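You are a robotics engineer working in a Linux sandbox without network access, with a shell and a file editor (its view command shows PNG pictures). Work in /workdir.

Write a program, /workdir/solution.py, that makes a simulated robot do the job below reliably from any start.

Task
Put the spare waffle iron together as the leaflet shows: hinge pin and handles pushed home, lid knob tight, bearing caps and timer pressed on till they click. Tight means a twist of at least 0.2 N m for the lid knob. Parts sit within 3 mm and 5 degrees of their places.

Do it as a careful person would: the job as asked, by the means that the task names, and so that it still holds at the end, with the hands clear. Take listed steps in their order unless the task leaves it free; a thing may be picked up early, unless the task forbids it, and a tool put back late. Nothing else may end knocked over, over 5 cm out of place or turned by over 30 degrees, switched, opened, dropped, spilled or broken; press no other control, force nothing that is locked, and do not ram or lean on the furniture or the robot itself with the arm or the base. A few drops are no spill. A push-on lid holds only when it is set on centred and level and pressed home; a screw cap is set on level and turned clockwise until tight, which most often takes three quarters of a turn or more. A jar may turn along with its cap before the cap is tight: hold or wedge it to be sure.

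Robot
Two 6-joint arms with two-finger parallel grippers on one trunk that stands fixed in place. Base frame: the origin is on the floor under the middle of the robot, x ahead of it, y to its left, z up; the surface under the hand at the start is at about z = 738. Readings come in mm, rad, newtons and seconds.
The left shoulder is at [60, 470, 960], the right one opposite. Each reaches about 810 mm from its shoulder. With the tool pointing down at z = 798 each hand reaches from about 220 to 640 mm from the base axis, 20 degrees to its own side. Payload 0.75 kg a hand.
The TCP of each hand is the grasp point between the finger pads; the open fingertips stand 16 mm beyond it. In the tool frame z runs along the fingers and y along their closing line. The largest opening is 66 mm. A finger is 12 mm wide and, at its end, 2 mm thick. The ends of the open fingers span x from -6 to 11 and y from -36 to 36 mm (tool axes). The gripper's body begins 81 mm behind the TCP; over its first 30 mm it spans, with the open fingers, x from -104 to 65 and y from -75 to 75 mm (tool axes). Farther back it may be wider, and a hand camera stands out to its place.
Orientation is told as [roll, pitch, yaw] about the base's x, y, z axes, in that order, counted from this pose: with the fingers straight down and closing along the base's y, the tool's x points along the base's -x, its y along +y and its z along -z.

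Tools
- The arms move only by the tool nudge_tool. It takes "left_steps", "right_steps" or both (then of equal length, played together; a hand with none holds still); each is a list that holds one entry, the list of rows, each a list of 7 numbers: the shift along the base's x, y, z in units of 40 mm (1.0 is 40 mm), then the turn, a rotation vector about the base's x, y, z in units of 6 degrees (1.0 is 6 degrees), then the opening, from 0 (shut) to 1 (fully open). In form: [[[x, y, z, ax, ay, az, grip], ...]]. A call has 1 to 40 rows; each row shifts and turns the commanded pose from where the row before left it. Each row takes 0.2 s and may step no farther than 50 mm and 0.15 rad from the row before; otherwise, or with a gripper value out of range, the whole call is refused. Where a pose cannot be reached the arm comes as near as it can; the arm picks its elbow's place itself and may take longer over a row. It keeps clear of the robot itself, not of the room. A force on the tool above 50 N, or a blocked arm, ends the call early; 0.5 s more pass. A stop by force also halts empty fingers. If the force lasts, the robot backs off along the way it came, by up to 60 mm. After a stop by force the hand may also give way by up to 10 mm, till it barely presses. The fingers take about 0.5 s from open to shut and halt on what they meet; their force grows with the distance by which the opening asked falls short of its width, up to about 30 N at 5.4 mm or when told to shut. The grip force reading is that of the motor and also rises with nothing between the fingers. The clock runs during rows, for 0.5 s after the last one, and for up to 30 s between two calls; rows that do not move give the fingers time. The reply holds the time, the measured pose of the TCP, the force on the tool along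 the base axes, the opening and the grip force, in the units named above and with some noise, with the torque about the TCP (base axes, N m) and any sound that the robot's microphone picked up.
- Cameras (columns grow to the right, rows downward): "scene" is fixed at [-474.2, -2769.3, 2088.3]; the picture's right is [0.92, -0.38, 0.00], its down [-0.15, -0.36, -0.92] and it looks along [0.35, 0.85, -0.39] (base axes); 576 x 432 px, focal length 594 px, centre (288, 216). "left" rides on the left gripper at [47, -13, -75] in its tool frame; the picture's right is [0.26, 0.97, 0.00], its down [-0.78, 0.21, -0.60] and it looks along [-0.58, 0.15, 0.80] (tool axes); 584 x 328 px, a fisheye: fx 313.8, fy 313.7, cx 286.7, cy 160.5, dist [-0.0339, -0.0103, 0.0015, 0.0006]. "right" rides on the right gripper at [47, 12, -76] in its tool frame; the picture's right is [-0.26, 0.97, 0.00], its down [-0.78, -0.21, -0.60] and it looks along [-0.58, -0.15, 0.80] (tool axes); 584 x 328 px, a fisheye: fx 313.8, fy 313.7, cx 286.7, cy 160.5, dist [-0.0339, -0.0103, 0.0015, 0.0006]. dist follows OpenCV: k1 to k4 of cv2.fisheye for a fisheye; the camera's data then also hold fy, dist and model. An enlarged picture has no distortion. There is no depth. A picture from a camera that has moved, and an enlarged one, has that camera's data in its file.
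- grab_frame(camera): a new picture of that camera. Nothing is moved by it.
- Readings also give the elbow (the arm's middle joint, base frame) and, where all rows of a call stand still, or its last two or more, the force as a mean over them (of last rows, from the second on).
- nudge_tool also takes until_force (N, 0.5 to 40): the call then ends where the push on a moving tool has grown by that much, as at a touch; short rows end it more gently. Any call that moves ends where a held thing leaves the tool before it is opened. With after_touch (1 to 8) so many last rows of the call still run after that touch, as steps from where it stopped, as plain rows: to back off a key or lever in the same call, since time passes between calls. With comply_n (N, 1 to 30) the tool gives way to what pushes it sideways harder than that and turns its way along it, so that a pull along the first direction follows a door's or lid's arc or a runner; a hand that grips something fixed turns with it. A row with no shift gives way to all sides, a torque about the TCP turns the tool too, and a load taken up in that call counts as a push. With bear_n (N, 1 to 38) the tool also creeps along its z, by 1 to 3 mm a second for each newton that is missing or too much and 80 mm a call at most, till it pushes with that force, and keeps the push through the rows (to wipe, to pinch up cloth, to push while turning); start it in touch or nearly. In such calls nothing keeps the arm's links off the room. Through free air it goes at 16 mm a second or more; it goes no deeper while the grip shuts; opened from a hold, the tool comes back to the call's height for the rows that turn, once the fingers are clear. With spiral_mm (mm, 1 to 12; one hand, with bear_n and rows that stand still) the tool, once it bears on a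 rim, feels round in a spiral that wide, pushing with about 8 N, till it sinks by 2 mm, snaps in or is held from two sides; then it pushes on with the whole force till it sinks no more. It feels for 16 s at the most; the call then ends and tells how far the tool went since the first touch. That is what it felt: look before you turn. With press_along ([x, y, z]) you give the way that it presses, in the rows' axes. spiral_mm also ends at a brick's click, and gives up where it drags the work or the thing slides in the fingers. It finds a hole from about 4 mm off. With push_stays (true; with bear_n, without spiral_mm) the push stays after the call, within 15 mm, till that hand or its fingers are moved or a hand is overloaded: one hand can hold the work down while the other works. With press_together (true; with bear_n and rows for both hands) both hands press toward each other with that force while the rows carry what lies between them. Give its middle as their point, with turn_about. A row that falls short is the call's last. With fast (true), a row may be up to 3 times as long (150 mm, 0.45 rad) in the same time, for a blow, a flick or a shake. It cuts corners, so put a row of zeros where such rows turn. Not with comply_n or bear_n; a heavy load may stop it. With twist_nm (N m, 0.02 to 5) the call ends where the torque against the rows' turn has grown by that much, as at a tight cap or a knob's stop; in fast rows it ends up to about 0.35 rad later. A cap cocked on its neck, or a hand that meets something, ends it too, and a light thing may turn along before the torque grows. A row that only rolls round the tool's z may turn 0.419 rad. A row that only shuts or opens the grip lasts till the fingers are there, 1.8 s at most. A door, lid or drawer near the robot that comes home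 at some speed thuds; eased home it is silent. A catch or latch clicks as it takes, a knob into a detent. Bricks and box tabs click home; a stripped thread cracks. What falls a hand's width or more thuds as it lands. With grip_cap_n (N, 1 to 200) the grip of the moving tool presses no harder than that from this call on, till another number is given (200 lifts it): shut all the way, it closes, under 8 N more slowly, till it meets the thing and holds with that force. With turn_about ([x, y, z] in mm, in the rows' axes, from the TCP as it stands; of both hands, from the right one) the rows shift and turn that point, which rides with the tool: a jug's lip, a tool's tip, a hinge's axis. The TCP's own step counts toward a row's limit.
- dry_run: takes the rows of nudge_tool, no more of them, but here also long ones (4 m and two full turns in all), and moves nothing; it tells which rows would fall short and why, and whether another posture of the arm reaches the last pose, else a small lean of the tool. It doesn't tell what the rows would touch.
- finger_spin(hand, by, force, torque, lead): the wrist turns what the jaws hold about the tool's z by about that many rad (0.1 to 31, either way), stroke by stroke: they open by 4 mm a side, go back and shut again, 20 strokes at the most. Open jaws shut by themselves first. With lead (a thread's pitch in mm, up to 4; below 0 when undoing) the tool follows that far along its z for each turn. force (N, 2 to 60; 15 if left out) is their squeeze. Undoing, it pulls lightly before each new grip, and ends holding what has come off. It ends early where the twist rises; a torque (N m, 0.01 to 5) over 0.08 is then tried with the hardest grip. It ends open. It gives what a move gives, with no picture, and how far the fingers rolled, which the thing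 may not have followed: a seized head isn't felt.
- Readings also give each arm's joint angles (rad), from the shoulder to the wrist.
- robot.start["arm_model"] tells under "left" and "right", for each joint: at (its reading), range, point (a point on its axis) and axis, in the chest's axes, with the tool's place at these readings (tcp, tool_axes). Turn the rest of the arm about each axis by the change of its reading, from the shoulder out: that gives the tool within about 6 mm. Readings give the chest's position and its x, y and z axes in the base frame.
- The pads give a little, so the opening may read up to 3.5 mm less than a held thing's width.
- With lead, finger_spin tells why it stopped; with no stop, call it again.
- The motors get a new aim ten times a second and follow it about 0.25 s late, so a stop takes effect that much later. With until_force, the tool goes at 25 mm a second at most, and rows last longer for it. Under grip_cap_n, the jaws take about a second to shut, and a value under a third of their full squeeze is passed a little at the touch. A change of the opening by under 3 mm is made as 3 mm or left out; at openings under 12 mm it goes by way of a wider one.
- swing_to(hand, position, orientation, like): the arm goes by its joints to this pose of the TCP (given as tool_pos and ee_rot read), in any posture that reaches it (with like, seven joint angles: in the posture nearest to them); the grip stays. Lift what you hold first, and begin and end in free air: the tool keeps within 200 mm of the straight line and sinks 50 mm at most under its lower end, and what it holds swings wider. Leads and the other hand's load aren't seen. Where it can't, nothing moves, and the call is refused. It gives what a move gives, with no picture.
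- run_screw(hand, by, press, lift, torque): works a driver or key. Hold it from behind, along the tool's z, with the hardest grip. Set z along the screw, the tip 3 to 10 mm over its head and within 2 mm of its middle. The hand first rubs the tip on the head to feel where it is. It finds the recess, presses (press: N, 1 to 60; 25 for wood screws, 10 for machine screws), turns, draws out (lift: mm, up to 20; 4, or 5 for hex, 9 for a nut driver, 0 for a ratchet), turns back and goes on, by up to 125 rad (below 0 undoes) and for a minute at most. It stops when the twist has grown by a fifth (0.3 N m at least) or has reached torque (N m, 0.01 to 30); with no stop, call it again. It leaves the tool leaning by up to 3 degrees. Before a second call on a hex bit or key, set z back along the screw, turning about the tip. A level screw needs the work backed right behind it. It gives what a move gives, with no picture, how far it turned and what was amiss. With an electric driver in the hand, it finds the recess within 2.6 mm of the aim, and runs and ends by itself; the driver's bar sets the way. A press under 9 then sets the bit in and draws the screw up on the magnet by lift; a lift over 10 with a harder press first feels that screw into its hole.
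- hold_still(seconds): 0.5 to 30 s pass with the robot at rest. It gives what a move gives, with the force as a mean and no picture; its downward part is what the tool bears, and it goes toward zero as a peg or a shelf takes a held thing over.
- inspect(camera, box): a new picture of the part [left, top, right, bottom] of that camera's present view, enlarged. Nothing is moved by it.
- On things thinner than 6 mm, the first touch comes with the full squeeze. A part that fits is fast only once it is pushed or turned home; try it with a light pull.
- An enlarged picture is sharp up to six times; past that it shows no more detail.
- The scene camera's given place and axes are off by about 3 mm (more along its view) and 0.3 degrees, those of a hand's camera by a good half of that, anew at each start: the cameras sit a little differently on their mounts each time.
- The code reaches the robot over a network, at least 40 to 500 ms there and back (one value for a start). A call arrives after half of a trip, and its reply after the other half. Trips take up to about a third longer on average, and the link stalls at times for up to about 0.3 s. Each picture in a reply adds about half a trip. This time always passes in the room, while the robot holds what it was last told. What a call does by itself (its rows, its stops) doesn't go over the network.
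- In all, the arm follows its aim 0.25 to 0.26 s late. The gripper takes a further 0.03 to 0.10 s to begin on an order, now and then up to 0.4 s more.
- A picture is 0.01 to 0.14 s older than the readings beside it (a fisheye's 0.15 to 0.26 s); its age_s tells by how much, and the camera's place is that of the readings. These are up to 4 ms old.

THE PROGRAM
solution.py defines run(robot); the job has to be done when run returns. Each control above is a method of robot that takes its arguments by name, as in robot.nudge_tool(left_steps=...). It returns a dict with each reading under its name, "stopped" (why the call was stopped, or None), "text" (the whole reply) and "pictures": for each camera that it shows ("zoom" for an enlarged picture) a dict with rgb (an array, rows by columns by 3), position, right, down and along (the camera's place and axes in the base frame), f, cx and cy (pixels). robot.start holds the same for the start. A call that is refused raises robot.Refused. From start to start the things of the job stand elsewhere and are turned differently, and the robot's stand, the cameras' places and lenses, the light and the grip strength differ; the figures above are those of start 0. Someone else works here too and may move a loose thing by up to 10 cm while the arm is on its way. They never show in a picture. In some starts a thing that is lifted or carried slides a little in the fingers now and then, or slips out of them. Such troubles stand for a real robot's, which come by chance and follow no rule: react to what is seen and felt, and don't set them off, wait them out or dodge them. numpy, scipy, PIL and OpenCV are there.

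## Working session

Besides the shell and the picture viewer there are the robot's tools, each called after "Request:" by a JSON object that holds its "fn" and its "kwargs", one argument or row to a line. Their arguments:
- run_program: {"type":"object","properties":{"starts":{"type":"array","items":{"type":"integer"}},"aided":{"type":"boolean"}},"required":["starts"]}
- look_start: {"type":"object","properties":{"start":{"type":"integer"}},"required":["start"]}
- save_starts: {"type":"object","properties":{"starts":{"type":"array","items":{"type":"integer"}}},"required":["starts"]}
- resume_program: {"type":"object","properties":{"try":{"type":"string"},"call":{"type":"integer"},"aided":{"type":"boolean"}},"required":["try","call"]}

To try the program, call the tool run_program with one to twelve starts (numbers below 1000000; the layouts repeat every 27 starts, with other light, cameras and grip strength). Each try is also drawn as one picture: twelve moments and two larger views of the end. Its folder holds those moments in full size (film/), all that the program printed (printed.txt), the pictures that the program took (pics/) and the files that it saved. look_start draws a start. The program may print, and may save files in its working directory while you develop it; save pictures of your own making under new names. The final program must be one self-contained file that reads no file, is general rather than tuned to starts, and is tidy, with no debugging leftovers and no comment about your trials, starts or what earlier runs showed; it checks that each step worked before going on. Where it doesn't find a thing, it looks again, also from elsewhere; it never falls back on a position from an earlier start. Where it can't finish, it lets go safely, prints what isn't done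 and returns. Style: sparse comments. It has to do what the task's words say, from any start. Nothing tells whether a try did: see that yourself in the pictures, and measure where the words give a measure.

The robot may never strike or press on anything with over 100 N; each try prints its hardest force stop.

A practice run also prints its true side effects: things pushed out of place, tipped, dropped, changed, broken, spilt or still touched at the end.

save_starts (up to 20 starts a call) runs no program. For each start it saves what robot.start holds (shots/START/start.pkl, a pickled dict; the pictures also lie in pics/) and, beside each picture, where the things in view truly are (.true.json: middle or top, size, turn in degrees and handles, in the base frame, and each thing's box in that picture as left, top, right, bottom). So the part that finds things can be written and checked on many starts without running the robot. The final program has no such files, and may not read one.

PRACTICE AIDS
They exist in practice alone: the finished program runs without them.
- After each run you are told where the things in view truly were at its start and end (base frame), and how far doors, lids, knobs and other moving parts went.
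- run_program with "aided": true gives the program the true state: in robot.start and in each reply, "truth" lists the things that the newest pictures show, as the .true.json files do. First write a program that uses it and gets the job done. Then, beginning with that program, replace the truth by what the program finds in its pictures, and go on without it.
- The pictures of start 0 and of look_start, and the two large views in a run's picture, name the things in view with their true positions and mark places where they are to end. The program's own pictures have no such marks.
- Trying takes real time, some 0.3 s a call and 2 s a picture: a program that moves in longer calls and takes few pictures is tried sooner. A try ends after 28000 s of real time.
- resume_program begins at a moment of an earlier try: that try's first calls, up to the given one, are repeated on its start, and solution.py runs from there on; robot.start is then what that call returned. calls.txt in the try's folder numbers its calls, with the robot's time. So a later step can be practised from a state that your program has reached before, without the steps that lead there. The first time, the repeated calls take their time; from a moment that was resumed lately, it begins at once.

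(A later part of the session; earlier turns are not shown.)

Request:
{"fn": "run_program", "kwargs": {
  "starts": [1,4,7,9,12,14,17,6,10,22,19,5],
  "aided": true
}}

```text
start 1: the program ran to its end; ended at 3022 s after 1680 calls; force stops 5, the hardest at 50 N; side effects: none; picture: runs/044_start1/film.png
truly, at the start (base frame, mm): waffle iron frame middle [635.0, -116.0, 795.0], turned -85.0 degrees; drip pan middle [701.0, -568.0, 759.0], turned 25.0 degrees; bearing block middle [434.0, -18.0, 763.0], turned -117.0 degrees; bearing block middle [462.0, -115.0, 763.0], turned -97.0 degrees; iron housing middle [371.0, 271.0, 767.0], turned -84.0 degrees; eared waffle grid middle [628.0, 184.0, 755.0], turned -86.0 degrees; bossed waffle grid middle [669.0, 393.0, 772.0], turned -89.0 degrees; iron lid middle [447.0, -562.0, 766.0], turned -86.0 degrees; hinge pin middle [456.0, -183.0, 753.0], turned -80.0 degrees; iron handle middle [457.0, -282.0, 753.0], turned -134.0 degrees; iron handle middle [742.0, -358.0, 753.0], turned 100.0 degrees; bearing cap middle [363.0, -200.0, 761.0], turned -23.0 degrees; bearing cap middle [391.0, -82.0, 761.0], turned -168.0 degrees; lid knob middle [329.0, -304.0, 753.0], turned 129.0 degrees; clip-on timer middle [313.0, -25.0, 753.0], turned -69.0 degrees
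truly, at the end (base frame, mm): waffle iron frame middle [411.0, -131.0, 795.0], turned -82.0 degrees; drip pan middle [411.0, -132.0, 777.0], turned 98.0 degrees; bearing block middle [431.0, -280.0, 855.0], turned 98.0 degrees; bearing block middle [392.0, 18.0, 855.0], turned 98.0 degrees; iron housing middle [416.0, -171.0, 873.0], turned -82.0 degrees; eared waffle grid middle [411.0, -130.0, 865.0], turned -82.0 degrees; bossed waffle grid middle [411.0, -129.0, 900.0], turned -131.0 degrees; iron lid middle [420.0, -192.0, 901.0], turned -82.0 degrees; hinge pin middle [382.0, -17.0, 888.0], turned -82.0 degrees; iron handle middle [440.0, -350.0, 868.0], turned -82.0 degrees; iron handle middle [441.0, -349.0, 900.0], turned -82.0 degrees; bearing cap middle [391.0, 18.0, 865.0], turned 98.0 degrees; bearing cap middle [431.0, -280.0, 865.0], turned 98.0 degrees; clip-on timer middle [420.0, -188.0, 923.0], turned -83.0 degrees
truly, parts that move: high chair tray turns from 0 (shut) to 95 (open) degrees: -0 at the start, -0 to -0 on the way, -0 at the end

start 4: the program ran to its end; ended at 61 s after 29 calls; force stops 0; side effects: none; picture: runs/044_start4/film.png
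truly, at the start (base frame, mm): waffle iron frame middle [683.0, -225.0, 796.0], turned -90.0 degrees; drip pan middle [757.0, -643.0, 760.0], turned -39.0 degrees; bearing block middle [353.0, -309.0, 764.0], turned -163.0 degrees; bearing block middle [529.0, -113.0, 764.0], turned -139.0 degrees; iron housing middle [426.0, 138.0, 768.0], turned -91.0 degrees; eared waffle grid middle [683.0, 103.0, 756.0], turned -88.0 degrees; bossed waffle grid middle [717.0, 330.0, 773.0], turned 2.0 degrees; iron lid middle [444.0, -664.0, 767.0], turned -90.0 degrees; hinge pin middle [490.0, -237.0, 754.0], turned -53.0 degrees; iron handle middle [487.0, -331.0, 754.0], turned -112.0 degrees; iron handle middle [578.0, -451.0, 754.0], turned -80.0 degrees; bearing cap middle [336.0, -138.0, 762.0], turned 174.0 degrees; bearing cap middle [435.0, -149.0, 762.0], turned 49.0 degrees; lid knob middle [382.0, -382.0, 754.0], turned 176.0 degrees; clip-on timer middle [711.0, -449.0, 754.0], turned 13.0 degrees
truly, at the end (base frame, mm): waffle iron frame middle [683.0, -225.0, 796.0], turned -90.0 degrees; drip pan middle [757.0, -643.0, 760.0], turned -39.0 degrees; bearing block middle [353.0, -309.0, 764.0], turned -163.0 degrees; bearing block middle [529.0, -113.0, 764.0], turned -139.0 degrees; iron housing middle [426.0, 138.0, 768.0], turned -91.0 degrees; eared waffle grid middle [683.0, 103.0, 756.0], turned -88.0 degrees; bossed waffle grid middle [717.0, 330.0, 773.0], turned 2.0 degrees; iron lid middle [444.0, -664.0, 767.0], turned -90.0 degrees; hinge pin middle [490.0, -237.0, 754.0], turned -53.0 degrees; iron handle middle [487.0, -331.0, 754.0], turned -112.0 degrees; iron handle middle [578.0, -451.0, 754.0], turned -80.0 degrees; bearing cap middle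 [336.0, -138.0, 762.0], turned 174.0 degrees; bearing cap middle [435.0, -149.0, 762.0], turned 49.0 degrees; lid knob middle [382.0, -382.0, 754.0], turned 176.0 degrees; clip-on timer middle [711.0, -449.0, 754.0], turned 13.0 degrees

start 7: the program ran to its end; ended at 2847 s after 1386 calls; force stops 0; side effects: none; picture: runs/044_start7/film.png
truly, at the start (base frame, mm): waffle iron frame middle [626.0, -63.0, 789.0], turned -88.0 degrees; drip pan middle [749.0, -523.0, 753.0], turned 115.0 degrees; bearing block middle [473.0, 48.0, 757.0], turned 44.0 degrees; bearing block middle [476.0, -40.0, 757.0], turned -113.0 degrees; iron housing middle [381.0, 319.0, 761.0], turned -92.0 degrees; eared waffle grid middle [633.0, 212.0, 749.0], turned -89.0 degrees; bossed waffle grid middle [725.0, 408.0, 766.0], turned 0.0 degrees; iron lid middle [421.0, -496.0, 760.0], turned -90.0 degrees; hinge pin middle [323.0, -167.0, 747.0], turned -9.0 degrees; iron handle middle [411.0, -219.0, 747.0], turned 132.0 degrees; iron handle middle [581.0, -342.0, 747.0], turned -41.0 degrees; bearing cap middle [345.0, 5.0, 755.0], turned -80.0 degrees; bearing cap middle [374.0, -58.0, 755.0], turned 144.0 degrees; lid knob middle [281.0, 52.0, 747.0], turned -7.0 degrees; clip-on timer middle [434.0, -140.0, 747.0], turned -72.0 degrees
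truly, at the end (base frame, mm): waffle iron frame middle [385.0, -129.0, 789.0], turned -87.0 degrees; drip pan middle [384.0, -130.0, 771.0], turned 94.0 degrees; bearing block middle [393.0, -279.0, 849.0], turned 93.0 degrees; iron housing middle [387.0, -170.0, 867.0], turned -87.0 degrees; eared waffle grid middle [385.0, -129.0, 859.0], turned -86.0 degrees; iron lid middle [388.0, -191.0, 896.0], turned -87.0 degrees; hinge pin middle [365.0, -14.0, 882.0], turned -86.0 degrees; iron handle middle [397.0, -350.0, 863.0], turned -87.0 degrees; iron handle middle [398.0, -349.0, 894.0], turned -87.0 degrees; bearing cap middle [376.0, 20.0, 859.0], turned -86.0 degrees; bearing cap middle [393.0, -279.0, 859.0], turned 94.0 degrees; lid knob middle [385.0, -128.0, 918.0], turned 13.0 degrees; clip-on timer middle [388.0, -186.0, 918.0], turned -87.0 degrees
truly, parts that move: high chair tray turns from 0 (shut) to 95 (open) degrees: -0 at the start, -0 to -0 on the way, -0 at the end

start 9: the program ran to its end; ended at 2568 s after 1276 calls; force stops 2, the hardest at 50 N; side effects: none; picture: runs/044_start9/film.png
truly, at the start (base frame, mm): waffle iron frame middle [596.0, -82.0, 788.0], turned -95.0 degrees; drip pan middle [670.0, -544.0, 752.0], turned 143.0 degrees; bearing block middle [257.0, -110.0, 756.0], turned 9.0 degrees; bearing block middle [425.0, -63.0, 756.0], turned 155.0 degrees; iron housing middle [377.0, 347.0, 761.0], turned -95.0 degrees; eared waffle grid middle [678.0, 252.0, 749.0], turned -89.0 degrees; bossed waffle grid middle [710.0, 470.0, 765.0], turned -9.0 degrees; iron lid middle [346.0, -464.0, 759.0], turned -94.0 degrees; hinge pin middle [262.0, -194.0, 746.0], turned 176.0 degrees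; iron handle middle [640.0, -313.0, 746.0], turned 177.0 degrees; iron handle middle [532.0, -351.0, 746.0], turned 145.0 degrees; bearing cap middle [320.0, -166.0, 754.0], turned 28.0 degrees; bearing cap middle [409.0, 8.0, 754.0], turned 26.0 degrees; lid knob middle [346.0, -43.0, 747.0], turned 52.0 degrees; clip-on timer middle [424.0, -198.0, 746.0], turned 148.0 degrees
truly, at the end (base frame, mm): waffle iron frame middle [363.0, -125.0, 788.0], turned -97.0 degrees; drip pan middle [364.0, -125.0, 770.0], turned -98.0 degrees; bearing block middle [344.0, -273.0, 848.0], turned 83.0 degrees; iron housing middle [358.0, -165.0, 867.0], turned -97.0 degrees; eared waffle grid middle [363.0, -123.0, 858.0], turned -97.0 degrees; bossed waffle grid middle [364.0, -123.0, 894.0], turned -79.0 degrees; iron lid middle [355.0, -185.0, 895.0], turned -97.0 degrees; hinge pin middle [365.0, -7.0, 882.0], turned -97.0 degrees; iron handle middle [335.0, -342.0, 893.0], turned -97.0 degrees; iron handle middle [335.0, -343.0, 862.0], turned -97.0 degrees; bearing cap middle [344.0, -274.0, 858.0], turned 82.0 degrees; bearing cap middle [383.0, 24.0, 858.0], turned -98.0 degrees; lid knob middle [364.0, -123.0, 917.0], turned 56.0 degrees; clip-on timer middle [356.0, -180.0, 917.0], turned -98.0 degrees
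truly, parts that move: high chair tray turns from 0 (shut) to 95 (open) degrees: -0 at the start, -0 to -0 on the way, -0 at the end

start 12: the program ran to its end; ended at 2679 s after 1393 calls; force stops 1, the hardest at 50 N; side effects: none; picture: runs/044_start12/film.png
truly, at the start (base frame, mm): waffle iron frame middle [589.0, -144.0, 799.0], turned -88.0 degrees; drip pan middle [749.0, -562.0, 763.0], turned -166.0 degrees; bearing block middle [378.0, -48.0, 767.0], turned 10.0 degrees; bearing block middle [435.0, -47.0, 767.0], turned 151.0 degrees; iron housing middle [359.0, 249.0, 771.0], turned -89.0 degrees; eared waffle grid middle [603.0, 139.0, 759.0], turned -89.0 degrees; bossed waffle grid middle [649.0, 350.0, 776.0], turned 77.0 degrees; iron lid middle [402.0, -597.0, 770.0], turned -89.0 degrees; hinge pin middle [386.0, -212.0, 757.0], turned -64.0 degrees; iron handle middle [655.0, -377.0, 757.0], turned 126.0 degrees; iron handle middle [537.0, -350.0, 757.0], turned 175.0 degrees; bearing cap middle [313.0, -5.0, 765.0], turned -103.0 degrees; bearing cap middle [375.0, -141.0, 765.0], turned -90.0 degrees; lid knob middle [296.0, -170.0, 757.0], turned 34.0 degrees; clip-on timer middle [438.0, -332.0, 757.0], turned -130.0 degrees
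truly, at the end (base frame, mm): waffle iron frame middle [381.0, -125.0, 799.0], turned -87.0 degrees; drip pan middle [382.0, -126.0, 781.0], turned -87.0 degrees; bearing block middle [374.0, 25.0, 859.0], turned -87.0 degrees; iron housing middle [384.0, -165.0, 877.0], turned -87.0 degrees; eared waffle grid middle [382.0, -124.0, 869.0], turned -87.0 degrees; iron lid middle [384.0, -186.0, 905.0], turned -87.0 degrees; hinge pin middle [362.0, -9.0, 892.0], turned -87.0 degrees; iron handle middle [393.0, -344.0, 904.0], turned -88.0 degrees; iron handle middle [392.0, -345.0, 872.0], turned -87.0 degrees; bearing cap middle [374.0, 25.0, 869.0], turned -87.0 degrees; bearing cap middle [389.0, -275.0, 869.0], turned -88.0 degrees; lid knob middle [381.0, -123.0, 928.0], turned -12.0 degrees; clip-on timer middle [384.0, -181.0, 927.0], turned -87.0 degrees
truly, parts that move: high chair tray turns from 0 (shut) to 95 (open) degrees: -0 at the start, -0 to -0 on the way, -0 at the end

start 14: the program ran to its end; ended at 1078 s after 512 calls; force stops 0; side effects: none; picture: runs/044_start14/film.png
truly, at the start (base frame, mm): waffle iron frame middle [562.0, -203.0, 787.0], turned -97.0 degrees; drip pan middle [676.0, -688.0, 751.0], turned -101.0 degrees; bearing block middle [422.0, -158.0, 755.0], turned 1.0 degrees; bearing block middle [417.0, -86.0, 755.0], turned 68.0 degrees; iron housing middle [370.0, 194.0, 760.0], turned -95.0 degrees; eared waffle grid middle [596.0, 79.0, 748.0], turned -96.0 degrees; bossed waffle grid middle [667.0, 306.0, 764.0], turned 24.0 degrees; iron lid middle [292.0, -599.0, 758.0], turned -92.0 degrees; hinge pin middle [286.0, -304.0, 745.0], turned 102.0 degrees; iron handle middle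 [392.0, -350.0, 745.0], turned -68.0 degrees; iron handle middle [558.0, -476.0, 745.0], turned -73.0 degrees; bearing cap middle [347.0, -110.0, 753.0], turned -72.0 degrees; bearing cap middle [282.0, -64.0, 753.0], turned 158.0 degrees; lid knob middle [250.0, -214.0, 746.0], turned -148.0 degrees; clip-on timer middle [351.0, -235.0, 745.0], turned -64.0 degrees
truly, at the end (base frame, mm): waffle iron frame middle [352.0, -127.0, 787.0], turned -100.0 degrees; drip pan middle [351.0, -128.0, 769.0], turned 80.0 degrees; bearing block middle [377.0, 21.0, 847.0], turned -100.0 degrees; bearing block middle [456.0, -800.0, 747.0], turned -39.0 degrees; iron housing middle [400.0, 241.0, 760.0], turned -128.0 degrees; eared waffle grid middle [596.0, 79.0, 748.0], turned -96.0 degrees; bossed waffle grid middle [667.0, 306.0, 764.0], turned 24.0 degrees; iron lid middle [292.0, -599.0, 758.0], turned -92.0 degrees; hinge pin middle [447.0, -726.0, 745.0], turned 54.0 degrees; iron handle middle [489.0, -539.0, 745.0], turned -7.0 degrees; iron handle middle [558.0, -476.0, 745.0], turned -73.0 degrees; bearing cap middle [438.0, -604.0, 753.0], turned 143.0 degrees; bearing cap middle [353.0, -735.0, 753.0], turned 143.0 degrees; lid knob middle [481.0, -679.0, 746.0], turned 141.0 degrees; clip-on timer middle [478.0, -447.0, 745.0], turned -7.0 degrees

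start 17: the program ran to its end; ended at 2306 s after 1297 calls; force stops 19, the hardest at 61 N; side effects: none; picture: runs/044_start17/film.png
truly, at the start (base frame, mm): waffle iron frame middle [630.0, -215.0, 793.0], turned -89.0 degrees; drip pan middle [704.0, -694.0, 757.0], turned 119.0 degrees; bearing block middle [378.0, -106.0, 761.0], turned -138.0 degrees; bearing block middle [425.0, -229.0, 761.0], turned 94.0 degrees; iron housing middle [363.0, 165.0, 766.0], turned -86.0 degrees; eared waffle grid middle [617.0, 94.0, 754.0], turned -86.0 degrees; bossed waffle grid middle [688.0, 318.0, 770.0], turned 93.0 degrees; iron lid middle [441.0, -627.0, 764.0], turned -83.0 degrees; hinge pin middle [295.0, -229.0, 751.0], turned 173.0 degrees; iron handle middle [436.0, -340.0, 751.0], turned -78.0 degrees; iron handle middle [735.0, -517.0, 751.0], turned -169.0 degrees; bearing cap middle [458.0, -95.0, 759.0], turned -76.0 degrees; bearing cap middle [361.0, -220.0, 759.0], turned -116.0 degrees; lid knob middle [448.0, -159.0, 752.0], turned -20.0 degrees; clip-on timer middle [595.0, -491.0, 751.0], turned -56.0 degrees
truly, at the end (base frame, mm): waffle iron frame middle [349.0, -71.0, 793.0], turned -92.0 degrees; drip pan middle [350.0, -72.0, 775.0], turned 88.0 degrees; bearing block middle [353.0, 79.0, 853.0], turned 89.0 degrees; bearing block middle [344.0, -221.0, 853.0], turned 88.0 degrees; iron housing middle [348.0, -112.0, 872.0], turned -92.0 degrees; eared waffle grid middle [350.0, -71.0, 864.0], turned -91.0 degrees; bossed waffle grid middle [350.0, -70.0, 899.0], turned 55.0 degrees; iron lid middle [425.0, -371.0, 766.0], turned -122.0 degrees; hinge pin middle [390.0, -734.0, 751.0], turned 29.0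 degrees; iron handle middle [342.0, -295.0, 867.0], turned -92.0 degrees; iron handle middle [735.0, -517.0, 751.0], turned -169.0 degrees; bearing cap middle [353.0, 79.0, 865.0], turned 89.0 degrees; bearing cap middle [345.0, -221.0, 865.0], turned -92.0 degrees; lid knob middle [318.0, -726.0, 752.0], turned -79.0 degrees; clip-on timer middle [595.0, -491.0, 751.0], turned -56.0 degrees
truly, parts that move: high chair tray turns from 0 (shut) to 95 (open) degrees: -0 at the start, -0 to -0 on the way, -0 at the end

start 6: the program ran to its end; ended at 2720 s after 1493 calls; force stops 3, the hardest at 50 N; side effects: none; picture: runs/044_start6/film.png
truly, at the start (base frame, mm): waffle iron frame middle [627.0, -140.0, 801.0], turned -92.0 degrees; drip pan middle [613.0, -630.0, 765.0], turned 10.0 degrees; bearing block middle [429.0, -101.0, 769.0], turned 60.0 degrees; bearing block middle [297.0, -301.0, 769.0], turned -173.0 degrees; iron housing middle [400.0, 255.0, 774.0], turned -92.0 degrees; eared waffle grid middle [646.0, 144.0, 762.0], turned -93.0 degrees; bossed waffle grid middle [715.0, 397.0, 778.0], turned -154.0 degrees; iron lid middle [373.0, -533.0, 772.0], turned -94.0 degrees; hinge pin middle [452.0, -185.0, 759.0], turned -97.0 degrees; iron handle middle [727.0, -422.0, 759.0], turned 98.0 degrees; iron handle middle [598.0, -411.0, 759.0], turned -19.0 degrees; bearing cap middle [377.0, -2.0, 767.0], turned 135.0 degrees; bearing cap middle [362.0, -71.0, 767.0], turned -104.0 degrees; lid knob middle [337.0, -167.0, 760.0], turned 0.0 degrees; clip-on timer middle [384.0, -269.0, 759.0], turned 148.0 degrees
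truly, at the end (base frame, mm): waffle iron frame middle [362.0, -135.0, 801.0], turned -95.0 degrees; drip pan middle [363.0, -136.0, 783.0], turned 85.0 degrees; bearing block middle [348.0, -284.0, 861.0], turned 85.0 degrees; bearing block middle [377.0, 15.0, 861.0], turned -95.0 degrees; iron housing middle [359.0, -175.0, 880.0], turned -95.0 degrees; eared waffle grid middle [364.0, -134.0, 871.0], turned -95.0 degrees; bossed waffle grid middle [363.0, -134.0, 907.0], turned 146.0 degrees; iron lid middle [357.0, -196.0, 908.0], turned -95.0 degrees; hinge pin middle [361.0, -17.0, 895.0], turned -95.0 degrees; iron handle middle [342.0, -354.0, 906.0], turned -95.0 degrees; iron handle middle [342.0, -355.0, 875.0], turned -95.0 degrees; bearing cap middle [377.0, 14.0, 871.0], turned -95.0 degrees; bearing cap middle [348.0, -284.0, 871.0], turned -96.0 degrees; lid knob middle [363.0, -134.0, 930.0], turned -43.0 degrees; clip-on timer middle [357.0, -191.0, 931.0], turned -95.0 degrees
truly, parts that move: high chair tray turns from 0 (shut) to 95 (open) degrees: -0 at the start, -0 to -0 on the way, -0 at the end

start 10: the program ran to its end; ended at 2532 s after 1407 calls; force stops 0; side effects: none; picture: runs/044_start10/film.png
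truly, at the start (base frame, mm): waffle iron frame middle [622.0, -116.0, 789.0], turned -88.0 degrees; drip pan middle [774.0, -517.0, 753.0], turned 148.0 degrees; bearing block middle [470.0, -53.0, 757.0], turned 140.0 degrees; bearing block middle [434.0, -305.0, 757.0], turned 9.0 degrees; iron housing middle [382.0, 286.0, 762.0], turned -93.0 degrees; eared waffle grid middle [629.0, 202.0, 750.0], turned -88.0 degrees; bossed waffle grid middle [672.0, 433.0, 766.0], turned 49.0 degrees; iron lid middle [403.0, -538.0, 760.0], turned -89.0 degrees; hinge pin middle [323.0, -221.0, 747.0], turned -42.0 degrees; iron handle middle [453.0, -241.0, 747.0], turned -151.0 degrees; iron handle middle [548.0, -366.0, 747.0], turned 121.0 degrees; bearing cap middle [337.0, -303.0, 755.0], turned -121.0 degrees; bearing cap middle [409.0, -48.0, 755.0], turned -20.0 degrees; lid knob middle [315.0, -43.0, 748.0], turned 18.0 degrees; clip-on timer middle [459.0, -153.0, 747.0], turned -95.0 degrees
truly, at the end (base frame, mm): waffle iron frame middle [389.0, -132.0, 789.0], turned -87.0 degrees; drip pan middle [390.0, -133.0, 771.0], turned 93.0 degrees; bearing block middle [382.0, 17.0, 849.0], turned 93.0 degrees; bearing block middle [397.0, -282.0, 849.0], turned 93.0 degrees; iron housing middle [391.0, -173.0, 868.0], turned -87.0 degrees; eared waffle grid middle [390.0, -132.0, 860.0], turned -87.0 degrees; iron lid middle [392.0, -194.0, 896.0], turned -87.0 degrees; hinge pin middle [369.0, -17.0, 883.0], turned -87.0 degrees; iron handle middle [400.0, -353.0, 863.0], turned -87.0 degrees; iron handle middle [401.0, -353.0, 895.0], turned -87.0 degrees; bearing cap middle [396.0, -282.0, 860.0], turned -87.0 degrees; bearing cap middle [382.0, 18.0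, 860.0], turned 93.0 degrees; lid knob middle [390.0, -132.0, 918.0], turned -68.0 degrees; clip-on timer middle [392.0, -190.0, 918.0], turned -87.0 degrees
truly, parts that move: high chair tray turns from 0 (shut) to 95 (open) degrees: -0 at the start, -0 to -0 on the way, -0 at the end

start 22: the program ran to its end; ended at 2259 s after 1271 calls; force stops 0; side effects: none; picture: runs/044_start22/film.png
truly, at the start (base frame, mm): waffle iron frame middle [615.0, -151.0, 801.0], turned -91.0 degrees; drip pan middle [694.0, -622.0, 765.0], turned -114.0 degrees; bearing block middle [449.0, -39.0, 769.0], turned -43.0 degrees; bearing block middle [348.0, -273.0, 769.0], turned 32.0 degrees; iron housing middle [387.0, 245.0, 774.0], turned -87.0 degrees; eared waffle grid middle [632.0, 145.0, 762.0], turned -91.0 degrees; bossed waffle grid middle [646.0, 377.0, 778.0], turned 116.0 degrees; iron lid middle [374.0, -553.0, 772.0], turned -90.0 degrees; hinge pin middle [374.0, -323.0, 759.0], turned 90.0 degrees; iron handle middle [643.0, -410.0, 759.0], turned -27.0 degrees; iron handle middle [554.0, -407.0, 759.0], turned -80.0 degrees; bearing cap middle [391.0, -21.0, 767.0], turned -13.0 degrees; bearing cap middle [458.0, -249.0, 767.0], turned 138.0 degrees; lid knob middle [284.0, -186.0, 760.0], turned -87.0 degrees; clip-on timer middle [377.0, -204.0, 759.0], turned 120.0 degrees
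truly, at the end (base frame, mm): waffle iron frame middle [388.0, -123.0, 801.0], turned -92.0 degrees; drip pan middle [387.0, -124.0, 783.0], turned -92.0 degrees; bearing block middle [392.0, 27.0, 861.0], turned -92.0 degrees; bearing block middle [383.0, -273.0, 861.0], turned 88.0 degrees; iron housing middle [387.0, -164.0, 880.0], turned -92.0 degrees; eared waffle grid middle [387.0, -122.0, 871.0], turned -92.0 degrees; bossed waffle grid middle [387.0, -122.0, 907.0], turned 99.0 degrees; iron lid middle [385.0, -185.0, 908.0], turned -92.0 degrees; iron handle middle [379.0, -343.0, 906.0], turned -92.0 degrees; iron handle middle [381.0, -344.0, 875.0], turned -92.0 degrees; bearing cap middle [383.0, -273.0, 871.0], turned 89.0 degrees; bearing cap middle [392.0, 27.0, 871.0], turned -91.0 degrees; lid knob middle [387.0, -122.0, 930.0], turned -86.0 degrees; clip-on timer middle [385.0, -180.0, 930.0], turned -92.0 degrees
truly, parts that move: high chair tray turns from 0 (shut) to 95 (open) degrees: -0 at the start, -0 to -0 on the way, -0 at the end

start 19: the program ran to its end; ended at 2726 s after 1429 calls; force stops 10, the hardest at 50 N; side effects: none; picture: runs/044_start19/film.png
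truly, at the start (base frame, mm): waffle iron frame middle [680.0, -195.0, 796.0], turned -86.0 degrees; drip pan middle [760.0, -642.0, 760.0], turned -115.0 degrees; bearing block middle [437.0, -152.0, 764.0], turned 159.0 degrees; bearing block middle [476.0, -312.0, 764.0], turned 89.0 degrees; iron housing middle [407.0, 137.0, 769.0], turned -84.0 degrees; eared waffle grid middle [665.0, 93.0, 757.0], turned -88.0 degrees; bossed waffle grid middle [733.0, 333.0, 773.0], turned -69.0 degrees; iron lid middle [480.0, -598.0, 767.0], turned -89.0 degrees; hinge pin middle [645.0, -455.0, 754.0], turned -28.0 degrees; iron handle middle [548.0, -303.0, 754.0], turned -95.0 degrees; iron handle middle [509.0, -215.0, 754.0], turned -153.0 degrees; bearing cap middle [531.0, -126.0, 762.0], turned 4.0 degrees; bearing cap middle [405.0, -277.0, 762.0], turned 162.0 degrees; lid knob middle [486.0, -363.0, 755.0], turned -97.0 degrees; clip-on timer middle [755.0, -457.0, 754.0], turned -169.0 degrees
truly, at the end (base frame, mm): waffle iron frame middle [412.0, -39.0, 796.0], turned -94.0 degrees; drip pan middle [413.0, -40.0, 778.0], turned -94.0 degrees; bearing block middle [403.0, -188.0, 856.0], turned 86.0 degrees; iron housing middle [409.0, -79.0, 874.0], turned -93.0 degrees; eared waffle grid middle [411.0, -38.0, 866.0], turned -93.0 degrees; bossed waffle grid middle [411.0, -38.0, 902.0], turned -168.0 degrees; iron lid middle [407.0, -100.0, 903.0], turned -94.0 degrees; iron handle middle [398.0, -260.0, 870.0], turned -93.0 degrees; iron handle middle [350.0, 286.0, 754.0], turned -116.0 degrees; bearing cap middle [421.0, 111.0, 866.0], turned -93.0 degrees; bearing cap middle [403.0, -188.0, 866.0], turned -93.0 degrees; lid knob middle [411.0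, -38.0, 925.0], turned -57.0 degrees; clip-on timer middle [407.0, -95.0, 925.0], turned -94.0 degrees
truly, parts that move: high chair tray turns from 0 (shut) to 95 (open) degrees: -0 at the start, -0 to -0 on the way, -0 at the end

start 5: the program ran to its end; ended at 941 s after 504 calls; force stops 14, the hardest at 50 N; side effects: none; picture: runs/044_start5/film.png
truly, at the start (base frame, mm): waffle iron frame middle [685.0, -141.0, 798.0], turned -92.0 degrees; drip pan middle [765.0, -563.0, 762.0], turned -6.0 degrees; bearing block middle [357.0, -62.0, 766.0], turned -157.0 degrees; bearing block middle [444.0, -127.0, 766.0], turned -57.0 degrees; iron housing middle [442.0, 226.0, 770.0], turned -93.0 degrees; eared waffle grid middle [694.0, 146.0, 758.0], turned -90.0 degrees; bossed waffle grid middle [755.0, 370.0, 775.0], turned -108.0 degrees; iron lid middle [437.0, -549.0, 769.0], turned -90.0 degrees; hinge pin middle [369.0, -215.0, 756.0], turned 131.0 degrees; iron handle middle [525.0, -297.0, 756.0], turned -90.0 degrees; iron handle middle [592.0, -437.0, 756.0], turned 3.0 degrees; bearing cap middle [455.0, -61.0, 764.0], turned 82.0 degrees; bearing cap middle [367.0, -131.0, 764.0], turned -114.0 degrees; lid knob middle [442.0, -187.0, 756.0], turned 5.0 degrees; clip-on timer middle [730.0, -376.0, 756.0], turned -122.0 degrees
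truly, at the end (base frame, mm): waffle iron frame middle [441.0, -131.0, 798.0], turned -94.0 degrees; drip pan middle [766.0, -560.0, 762.0], turned -7.0 degrees; bearing block middle [490.0, -699.0, 766.0], turned 178.0 degrees; bearing block middle [353.0, -375.0, 766.0], turned 148.0 degrees; iron housing middle [436.0, 238.0, 770.0], turned -125.0 degrees; eared waffle grid middle [694.0, 146.0, 758.0], turned -90.0 degrees; bossed waffle grid middle [755.0, 370.0, 775.0], turned -108.0 degrees; iron lid middle [437.0, -549.0, 769.0], turned -90.0 degrees; hinge pin middle [513.0, -652.0, 756.0], turned 58.0 degrees; iron handle middle [543.0, -375.0, 756.0], turned -90.0 degrees; iron handle middle [592.0, -437.0, 756.0], turned 3.0 degrees; bearing cap middle [601.0, -365.0, 764.0], turned -2.0 degrees; bearing cap middle [361.0, -685.0, 764.0], turned 118.0 degrees; lid knob middle [384.0, -616.0, 756.0], turned -57.0 degrees; clip-on timer middle [730.0, -376.0, 756.0], turned -122.0 degrees
```

```bash
cd /workdir; cat tmp/kin_all.txt | grep -oE "[0-9]+ 15 .*|trouble.*" | cut -c1-90 | grep -v " ok "; for s in 1 4 7 9 12 14 17 6 10 22 19 5; do echo "--- $s"; grep -E "^(TROUBLE|LOST|FINISHED|FAILED)" runs/044_start$s/out.txt | cut -c1-190; done
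```

```text
--- 1
LOST c235 bearing block
TROUBLE c246 Trouble('the bearing block is not where it was') | prepare park shift_to set_down sight
LOST c312 bearing block
TROUBLE c312 Trouble('the bearing block is not where it was') | prepare park shift_to take take reach_for sight
TROUBLE c497 Trouble('the drip pan does not go in') | <lambda> do_step fit_pan lay_on install
LOST c514 drip pan
TROUBLE c514 Trouble('the drip pan is not where it was') | <lambda> do_step fit_pan lay_on install fetch take take reach_for sight
LOST c774 bearing cap
TROUBLE c774 Trouble('the bearing cap is not where it was') | <lambda> do_step fit_clip plug_in install fetch take take reach_for sight
LOST c785 lid
TROUBLE c1029 Trouble('the left hand was stopped on its way') | <lambda> do_step fit_bossed lay_on install line_up make_way travel
FINISHED
--- 4
FAILED
--- 7
LOST c71 drip pan
FINISHED
--- 9
LOST c84 bossed grid
TROUBLE c833 Trouble('the left hand was stopped on its way') | <lambda> do_step fit_bossed lay_on install line_up make_way travel
LOST c848 bossed grid
TROUBLE c849 Trouble('the bossed grid is not where it was') | free_hands put_back set_down sight
FINISHED
--- 12
LOST c250 bearing block
TROUBLE c263 Trouble('the bearing block is not where it was') | prepare park shift_to set_down sight
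TROUBLE c484 Trouble('the housing slipped out') | <lambda> do_step fit_housing bring_by_both carry send send
TROUBLE c874 Trouble('the lid is not seen against its seat') | <lambda> do_step fit_lid install line_up study
LOST c1043 lid knob
TROUBLE c1043 Trouble('the lid knob is not where it was') | <lambda> do_step fit_knob plug_in install fetch take take reach_for sight
TROUBLE c1127 Trouble('the fingers missed the lid knob') | <lambda> do_step fit_knob turn_knob stroke
TROUBLE c1374 Trouble('the bearing cap has not clicked') | <lambda> recheck do_step fit_clip
FINISHED
--- 14
TROUBLE c408 Trouble('the drip pan does not sit in its place') | <lambda> do_step fit_pan insist
LOST c486 bearing block
TROUBLE c486 Trouble('the bearing block is not where it was') | <lambda> do_step fit_block plug_in install fetch take take reach_for sight
TROUBLE c504 Trouble('no way to move the bearing block') | <lambda> do_step fit_block plug_in install fetch park shift_to
TROUBLE c506 Trouble('no way to move the bearing block') | <lambda> do_step fit_block plug_in install fetch park shift_to
TROUBLE c508 Trouble('no way to move the bearing block') | <lambda> do_step fit_block plug_in install fetch park shift_to
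TROUBLE c510 Trouble('no way to move the bearing block') | <lambda> do_step fit_block plug_in install fetch park shift_to
FAILED
--- 17
LOST c77 hinge pin
TROUBLE c963 Trouble('the lid slipped out') | <lambda> do_step fit_lid install line_up make_way travel send send
LOST c963 lid
TROUBLE c1068 Trouble('the lid slipped out') | <lambda> do_step fit_lid install line_up make_way travel send send
LOST c1068 lid
LOST c1166 lid
TROUBLE c1166 Trouble('the lid is not where it was') | <lambda> do_step fit_lid install fetch take take reach_for sight
LOST c1225 lid
TROUBLE c1225 Trouble('the lid is not where it was') | <lambda> do_step fit_lid install fetch take take reach_for sight
LOST c1294 lid
TROUBLE c1294 Trouble('the lid is not where it was') | <lambda> do_step fit_lid install fetch take take reach_for sight
FAILED
--- 6
TROUBLE c779 Trouble('the left hand was stopped on its way') | <lambda> do_step fit_bossed lay_on install line_up make_way travel
TROUBLE c1212 Trouble('the lid knob does not get tight') | <lambda> do_step fit_knob
FINISHED
--- 10
LOST c68 drip pan
LOST c106 drip pan
LOST c132 drip pan
LOST c314 bearing block
TROUBLE c328 Trouble('the bearing block is not where it was') | prepare park shift_to set_down sight
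LOST c338 lid
FINISHED
--- 22
TROUBLE c107 Trouble('the housing slipped out') | prepare move_large shift_to take take lift glide send send
LOST c107 housing
TROUBLE c712 Trouble('the handle is not home') | <lambda> do_step fit_handle push_home
TROUBLE c896 Trouble('the lid slipped out') | <lambda> do_step fit_lid install fetch take take lift glide send send
LOST c896 lid
FINISHED
--- 19
TROUBLE c922 Trouble('the left hand was stopped on its way') | <lambda> do_step fit_bossed lay_on install line_up make_way travel
TROUBLE c1020 Trouble('the left hand was stopped on its way') | <lambda> do_step fit_bossed lay_on install line_up make_way travel
TROUBLE c1419 Trouble('no way to move the handle') | <lambda> do_step fit_handle install fetch relay shift_to
TROUBLE c1421 Trouble('no way to move the handle') | <lambda> do_step fit_handle install fetch relay shift_to
TROUBLE c1423 Trouble('no way to move the handle') | <lambda> do_step fit_handle install fetch relay shift_to
TROUBLE c1425 Trouble('no way to move the handle') | <lambda> do_step fit_handle install fetch relay shift_to
TROUBLE c1427 Trouble('no way to move the handle') | <lambda> do_step fit_handle install fetch relay shift_to
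FAILED
--- 5
LOST c68 hinge pin
LOST c71 drip pan
LOST c96 drip pan
LOST c138 handle
TROUBLE c138 Trouble('the handle is not where it was') | prepare park shift_to take take reach_for sight
TROUBLE c348 Trouble('the right hand was stopped on its way') | <lambda> do_step fit_pan lay_on install fetch relay shift_to set_down make_way travel
TROUBLE c381 Trouble('the right hand was stopped on its way') | <lambda> do_step fit_pan lay_on install fetch relay shift_to set_down make_way travel
TROUBLE c413 Trouble('the right hand was stopped on its way') | <lambda> do_step fit_pan lay_on install fetch relay shift_to set_down make_way travel
TROUBLE c447 Trouble('the right hand was stopped on its way') | <lambda> do_step fit_pan lay_on install fetch relay shift_to set_down make_way travel
TROUBLE c484 Trouble('the right hand was stopped on its way') | <lambda> do_step fit_pan lay_on install fetch relay shift_to set_down make_way travel
FAILED
```

```bash
cd /workdir && grep -c " ok " tmp/kin_all.txt; for s in 1 7 9 12 6 10 22; do echo "--- $s"; grep -E "^JUDGE" runs/044_start$s/out.txt | sed 's/JUDGE //; s/ height.*//; s/  */ /g' | tr '\n' ';' | sed 's/bearing //g; s/ grid//g'; echo; done; echo; grep -v JUDGE runs/044_start4/out.txt | cut -c1-200 | tail -50
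```

```text
27
--- 1
drip pan [-0.99 0.14 0. ] yaw 0.0;block [-0.19 1.92 -0. ] yaw 0.0;block [ 0.33 -0.93 -0. ] yaw 0.0;housing [-0.69 -0.62 0. ] yaw 0.0;cap [-0.33 0.93 -0. ] yaw 0.0;cap [-0.33 0.93 -0. ] yaw 0.0;handle [-0.1 -1.76 -1. ] yaw 0.0;eared [-0.99 0.14 0. ] yaw 0.0;bossed [-1.2 1.6 0. ] yaw 0.0;lid [-0.84 0.42 -1. ] yaw 0.0;hinge pin [-0.93 0.15 -2. ] yaw 0.0;lid knob [-0.08 1.18 -1. ] yaw 0.0;timer [-0.05 0.98 -2. ] yaw -1.0;handle [-0.95 -0.63 -1. ] yaw 0.0;
--- 7
drip pan [-0.95 1.05 -0. ] yaw 1.0;block [-0.27 -1.14 0. ] yaw 0.0;block [ 0.21 0.14 -0. ] yaw 0.0;housing [ 0.05 -0.15 0. ] yaw 0.0;cap [-0.73 1.19 0. ] yaw 1.0;cap [-0.21 -0.14 -0. ] yaw 1.0;handle [ 0.33 0.42 -0. ] yaw 0.0;eared [0. 0. 0.] yaw 1.0;bossed [-0.84 0.54 -0. ] yaw 0.0;lid [-0.43 -0.25 0. ] yaw 0.0;hinge pin [ 0.11 -0.95 -1. ] yaw 1.0;lid knob [0.17 1.22 0. ] yaw -0.0;timer [-0.67 0.01 -1. ] yaw 0.0;handle [-0.62 1.47 -1. ] yaw 0.0;
--- 9
drip pan [-0.12 0.99 -0. ] yaw -1.0;block [-0.33 1.69 0. ] yaw 0.0;block [0.79 0.82 0. ] yaw 0.0;housing [-0.69 -0.09 0. ] yaw 0.0;cap [-0.33 1.69 -0. ] yaw -1.0;cap [-0.2 0.7 0. ] yaw -1.0;handle [-1.21 -1.22 -0. ] yaw 0.0;eared [-1.99 -0.24 0. ] yaw 0.0;bossed [-1.45 1.7 0. ] yaw -0.0;lid [-1.97 -0.63 0. ] yaw 0.0;hinge pin [-1.36 0.6 -2. ] yaw 0.0;lid knob [1.4 0.98 0. ] yaw -0.0;timer [-2.31 -0.25 -1. ] yaw -1.0;handle [-2.21 -1.35 -1. ] yaw 0.0;
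--- 12
drip pan [-1.05 -0.95 -0. ] yaw 0.0;block [-0.16 0.86 0. ] yaw 0.0;block [ 0.21 0.14 -0. ] yaw 0.0;housing [-0.9 0.9 0. ] yaw 0.0;cap [ 0.16 -0.86 0. ] yaw 0.0;cap [-0.21 -0.14 -0. ] yaw -1.0;handle [-0.73 -0.53 -1. ] yaw 0.0;eared [-0.95 1.05 0. ] yaw 0.0;bossed [-1.34 1.49 0. ] yaw -0.0;lid [-1.43 -0.2 -1. ] yaw 0.0;hinge pin [-0.84 0.1 -3. ] yaw 0.0;lid knob [ 1.39 -0.56 -1. ] yaw 0.0;timer [-1.67 0.07 -2. ] yaw 0.0;handle [-1.67 0.53 -1. ] yaw -1.0;
--- 6
drip pan [-0.91 -1.08 -0. ] yaw 0.0;block [ 0.74 -1.87 -0. ] yaw 0.0;block [0.35 0.96 0. ] yaw 0.0;housing [-0.89 0.5 0. ] yaw 0.0;cap [ 0.26 1.96 -0. ] yaw 0.0;cap [ 0.35 0.96 -0. ] yaw -1.0;handle [-0.09 -0.75 0. ] yaw 0.0;eared [-1.17 1.91 0. ] yaw 0.0;bossed [-0.12 1.41 0. ] yaw -0.0;lid [-1.3 0.34 0. ] yaw 0.0;hinge pin [-1.46 1.72 -1. ] yaw 0.0;lid knob [ 1.71 0.28 -0. ] yaw -0.0;timer [-1.53 -0.1 -1. ] yaw 0.0;handle [-1.09 -0.84 -1. ] yaw 0.0;
--- 10
drip pan [-1.05 -0.95 -0. ] yaw 0.0;block [ 0.84 0.81 -0. ] yaw 0.0;block [-0.21 -0.14 -0. ] yaw 0.0;housing [ 0.05 -0.15 0. ] yaw 0.0;cap [-0.16 0.86 1. ] yaw 0.0;cap [-0.16 0.86 1. ] yaw 0.0;handle [ 0.27 -0.58 -0. ] yaw 0.0;eared [0.05 1. 0. ] yaw 0.0;bossed [0.74 0.67 0. ] yaw -0.0;lid [-0.43 -0.25 0. ] yaw 0.0;hinge pin [ 0.11 -0.95 -1. ] yaw 0.0;lid knob [ 1.19 1.54 -0. ] yaw 0.0;timer [ 0.33 -0.04 -1. ] yaw 0.0;handle [ 0.33 0.42 -0. ] yaw 0.0;
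--- 22
drip pan [-1.03 0.96 0. ] yaw 0.0;block [ 0.05 1.24 -0. ] yaw 0.0;block [-0.08 -0.24 0. ] yaw 0.0;housing [0.01 0.43 0. ] yaw 0.0;cap [-0.05 -1.24 -0. ] yaw 1.0;cap [0.08 0.24 0. ] yaw 1.0;handle [ 0.11 0.72 -0. ] yaw 0.0;eared [-0.96 -1.03 0. ] yaw 0.0;bossed [-1.25 0.66 0. ] yaw -0.0;lid [-0.43 -0.83 0. ] yaw 0.0;hinge pin [-0.55 -2.08 -3. ] yaw 1.0;lid knob [-0.89 0.41 -0. ] yaw 0.0;timer [-0.68 -1.01 -1. ] yaw 0.0;handle [-0.82 -1.32 -1. ] yaw 0.0;

    v6 r fingers       ok  m0.89 n177 s 1.1 d(-0.3 1.7 0.1 | -0.1 -0.0 -0.0) 
    v8 r fingers       ok  m0.87 n162 s 0.2 d(0.0 0.0 -0.0 | -0.0 0.0 -0.0) 
      try v10 frame         r0.88 GOOD m0.77 n146 s 0.9 tint 0.84 sh[1.   0.75 0.96 0.89] f[0.83 0.72 0.82 0.79] at [ 673. -235.]  true frame 14 mm -5 deg
      try v10 frame         r0.77 GOOD m0.75 n145 s 0.9 tint 0.42 sh[0.93 0.77 1.   0.88] f[0.79 0.7  0.8  0.76] at [ 675. -235.]  true frame 13 mm 175 deg
      try v10 frame         r0.42 no   m0.42 n166 s 4.2 tint 0.58 sh[0.99 0.88 0.24 0.67] f[0.35 0.6  0.32 0.55] at [ 663. -235.]  true frame 22 mm 84 deg
    v10 r frame         ok  m0.77 n146 s 0.9 d(-0.1 9.2 -6.4 | -1.5 2.3 0.7) err [  1.1  -29.46  -3.13] -5.1
    v12 r frame         ok  m0.81 n164 s 4.1 d(-12.8 -10.5 -6.0 | -2.4 0.7 0.4) err [  6.53 -10.12  -1.28] -0.4
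    v14 r frame         ok  m0.79 n160 s 1.3 d(0.6 -3.0 0.1 | -0.2 0.1 0.1) err [ 3.85 -3.8  -1.44] -0.1
    v16 r frame         ok  m0.77 n138 s 4.7 d(-1.5 0.7 -0.7 | -0.2 0.0 0.1) err [ 7.25 -9.63 -0.75] -0.7
    v19 l fingers       ok  m0.86 n177 s 0.5 d(-0.4 -0.6 0.5 | -0.0 -0.0 0.1) 
    v21 l fingers       ok  m0.85 n165 s 0.6 d(0.0 -0.0 -0.1 | -0.0 0.0 0.1) 
      try v23 frame         r0.84 GOOD m0.76 n135 s 1.1 tint 0.48 sh[0.63 1.   0.98 0.89] f[0.79 0.73 0.8  0.76] at [ 683. -213.]  true frame 12 mm 1 deg
      try v23 frame         r0.82 GOOD m0.73 n136 s 0.6 tint 0.64 sh[0.98 1.   0.63 0.88] f[0.78 0.66 0.79 0.73] at [ 685. -212.]  true frame 13 mm -178 deg
      try v23 frame         r0.44 no   m0.46 n148 s 1.1 tint 0.53 sh[1.   0.96 0.33 0.76] f[0.31 0.63 0.4  0.46] at [ 678. -143.]  true frame 83 mm -175 deg
    v23 l frame         ok  m0.75 n135 s 1.2 d(-21.3 -7.3 -15.0 | -2.8 0.3 2.1) err [ 6.84 -6.92 -0.42] -0.5
      try v25 frame         r0.88 GOOD m0.77 n130 s 1.4 tint 0.55 sh[0.56 1.   1.   0.88] f[0.78 0.75 0.81 0.77] at [ 684. -212.]  true frame 13 mm 1 deg
      try v25 frame         r0.84 GOOD m0.76 n132 s 1.1 tint 0.69 sh[1.   1.   0.61 0.88] f[0.78 0.68 0.79 0.73] at [ 686. -210.]  true frame 15 mm -178 deg
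      try v25 frame         r0.48 no   m0.49 n144 s 2.3 tint 0.62 sh[1.   0.98 0.23 0.74] f[0.31 0.69 0.36 0.48] at [ 672. -146.]  true frame 80 mm -177 deg
    v25 l frame         ok  m0.77 n131 s 1.4 d(-22.6 -6.6 -15.8 | -2.9 0.4 2.0) err [ 7.37 -7.86 -0.15] -0.6
      try v27 frame         r0.79 GOOD m0.78 n132 s 0.8 tint 0.40 sh[0.97 0.98 0.83 0.94] f[0.76 0.82 0.81 0.79] at [ 693. -212.]  true frame 16 mm 2 deg
      try v27 frame         r0.67 GOOD m0.77 n130 s 0.7 tint 0.30 sh[0.87 0.99 0.96 0.95] f[0.79 0.81 0.74 0.77] at [ 694. -212.]  true frame 17 mm -178 deg
      try v27 frame         r0.32 no   m0.40 n120 s 1.1 tint 0.46 sh[1.   0.78 0.73 0.85] f[0.35 0.71 0.23 0.39] at [ 700. -283.]  true frame 60 mm 3 deg
    v27 l frame         ok  m0.79 n131 s 0.9 d(-22.4 2.9 -15.7 | -1.7 0.8 2.9) err [ 6.13 -6.51 -1.4 ] -0.3
Traceback (most recent call last):
  File "solution.py", line 3489, in full_run
    action(); say('FINISHED')
    ~~~~~~^^
  File "solution.py", line 3309, in work
    self.get_bearings(arm)
    ~~~~~~~~~~~~~~~~~^^^^^
  File "solution.py", line 1850, in get_bearings
    raise Trouble("the frame is not found")
<run_path>.Trouble: the frame is not found
FAILED
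```

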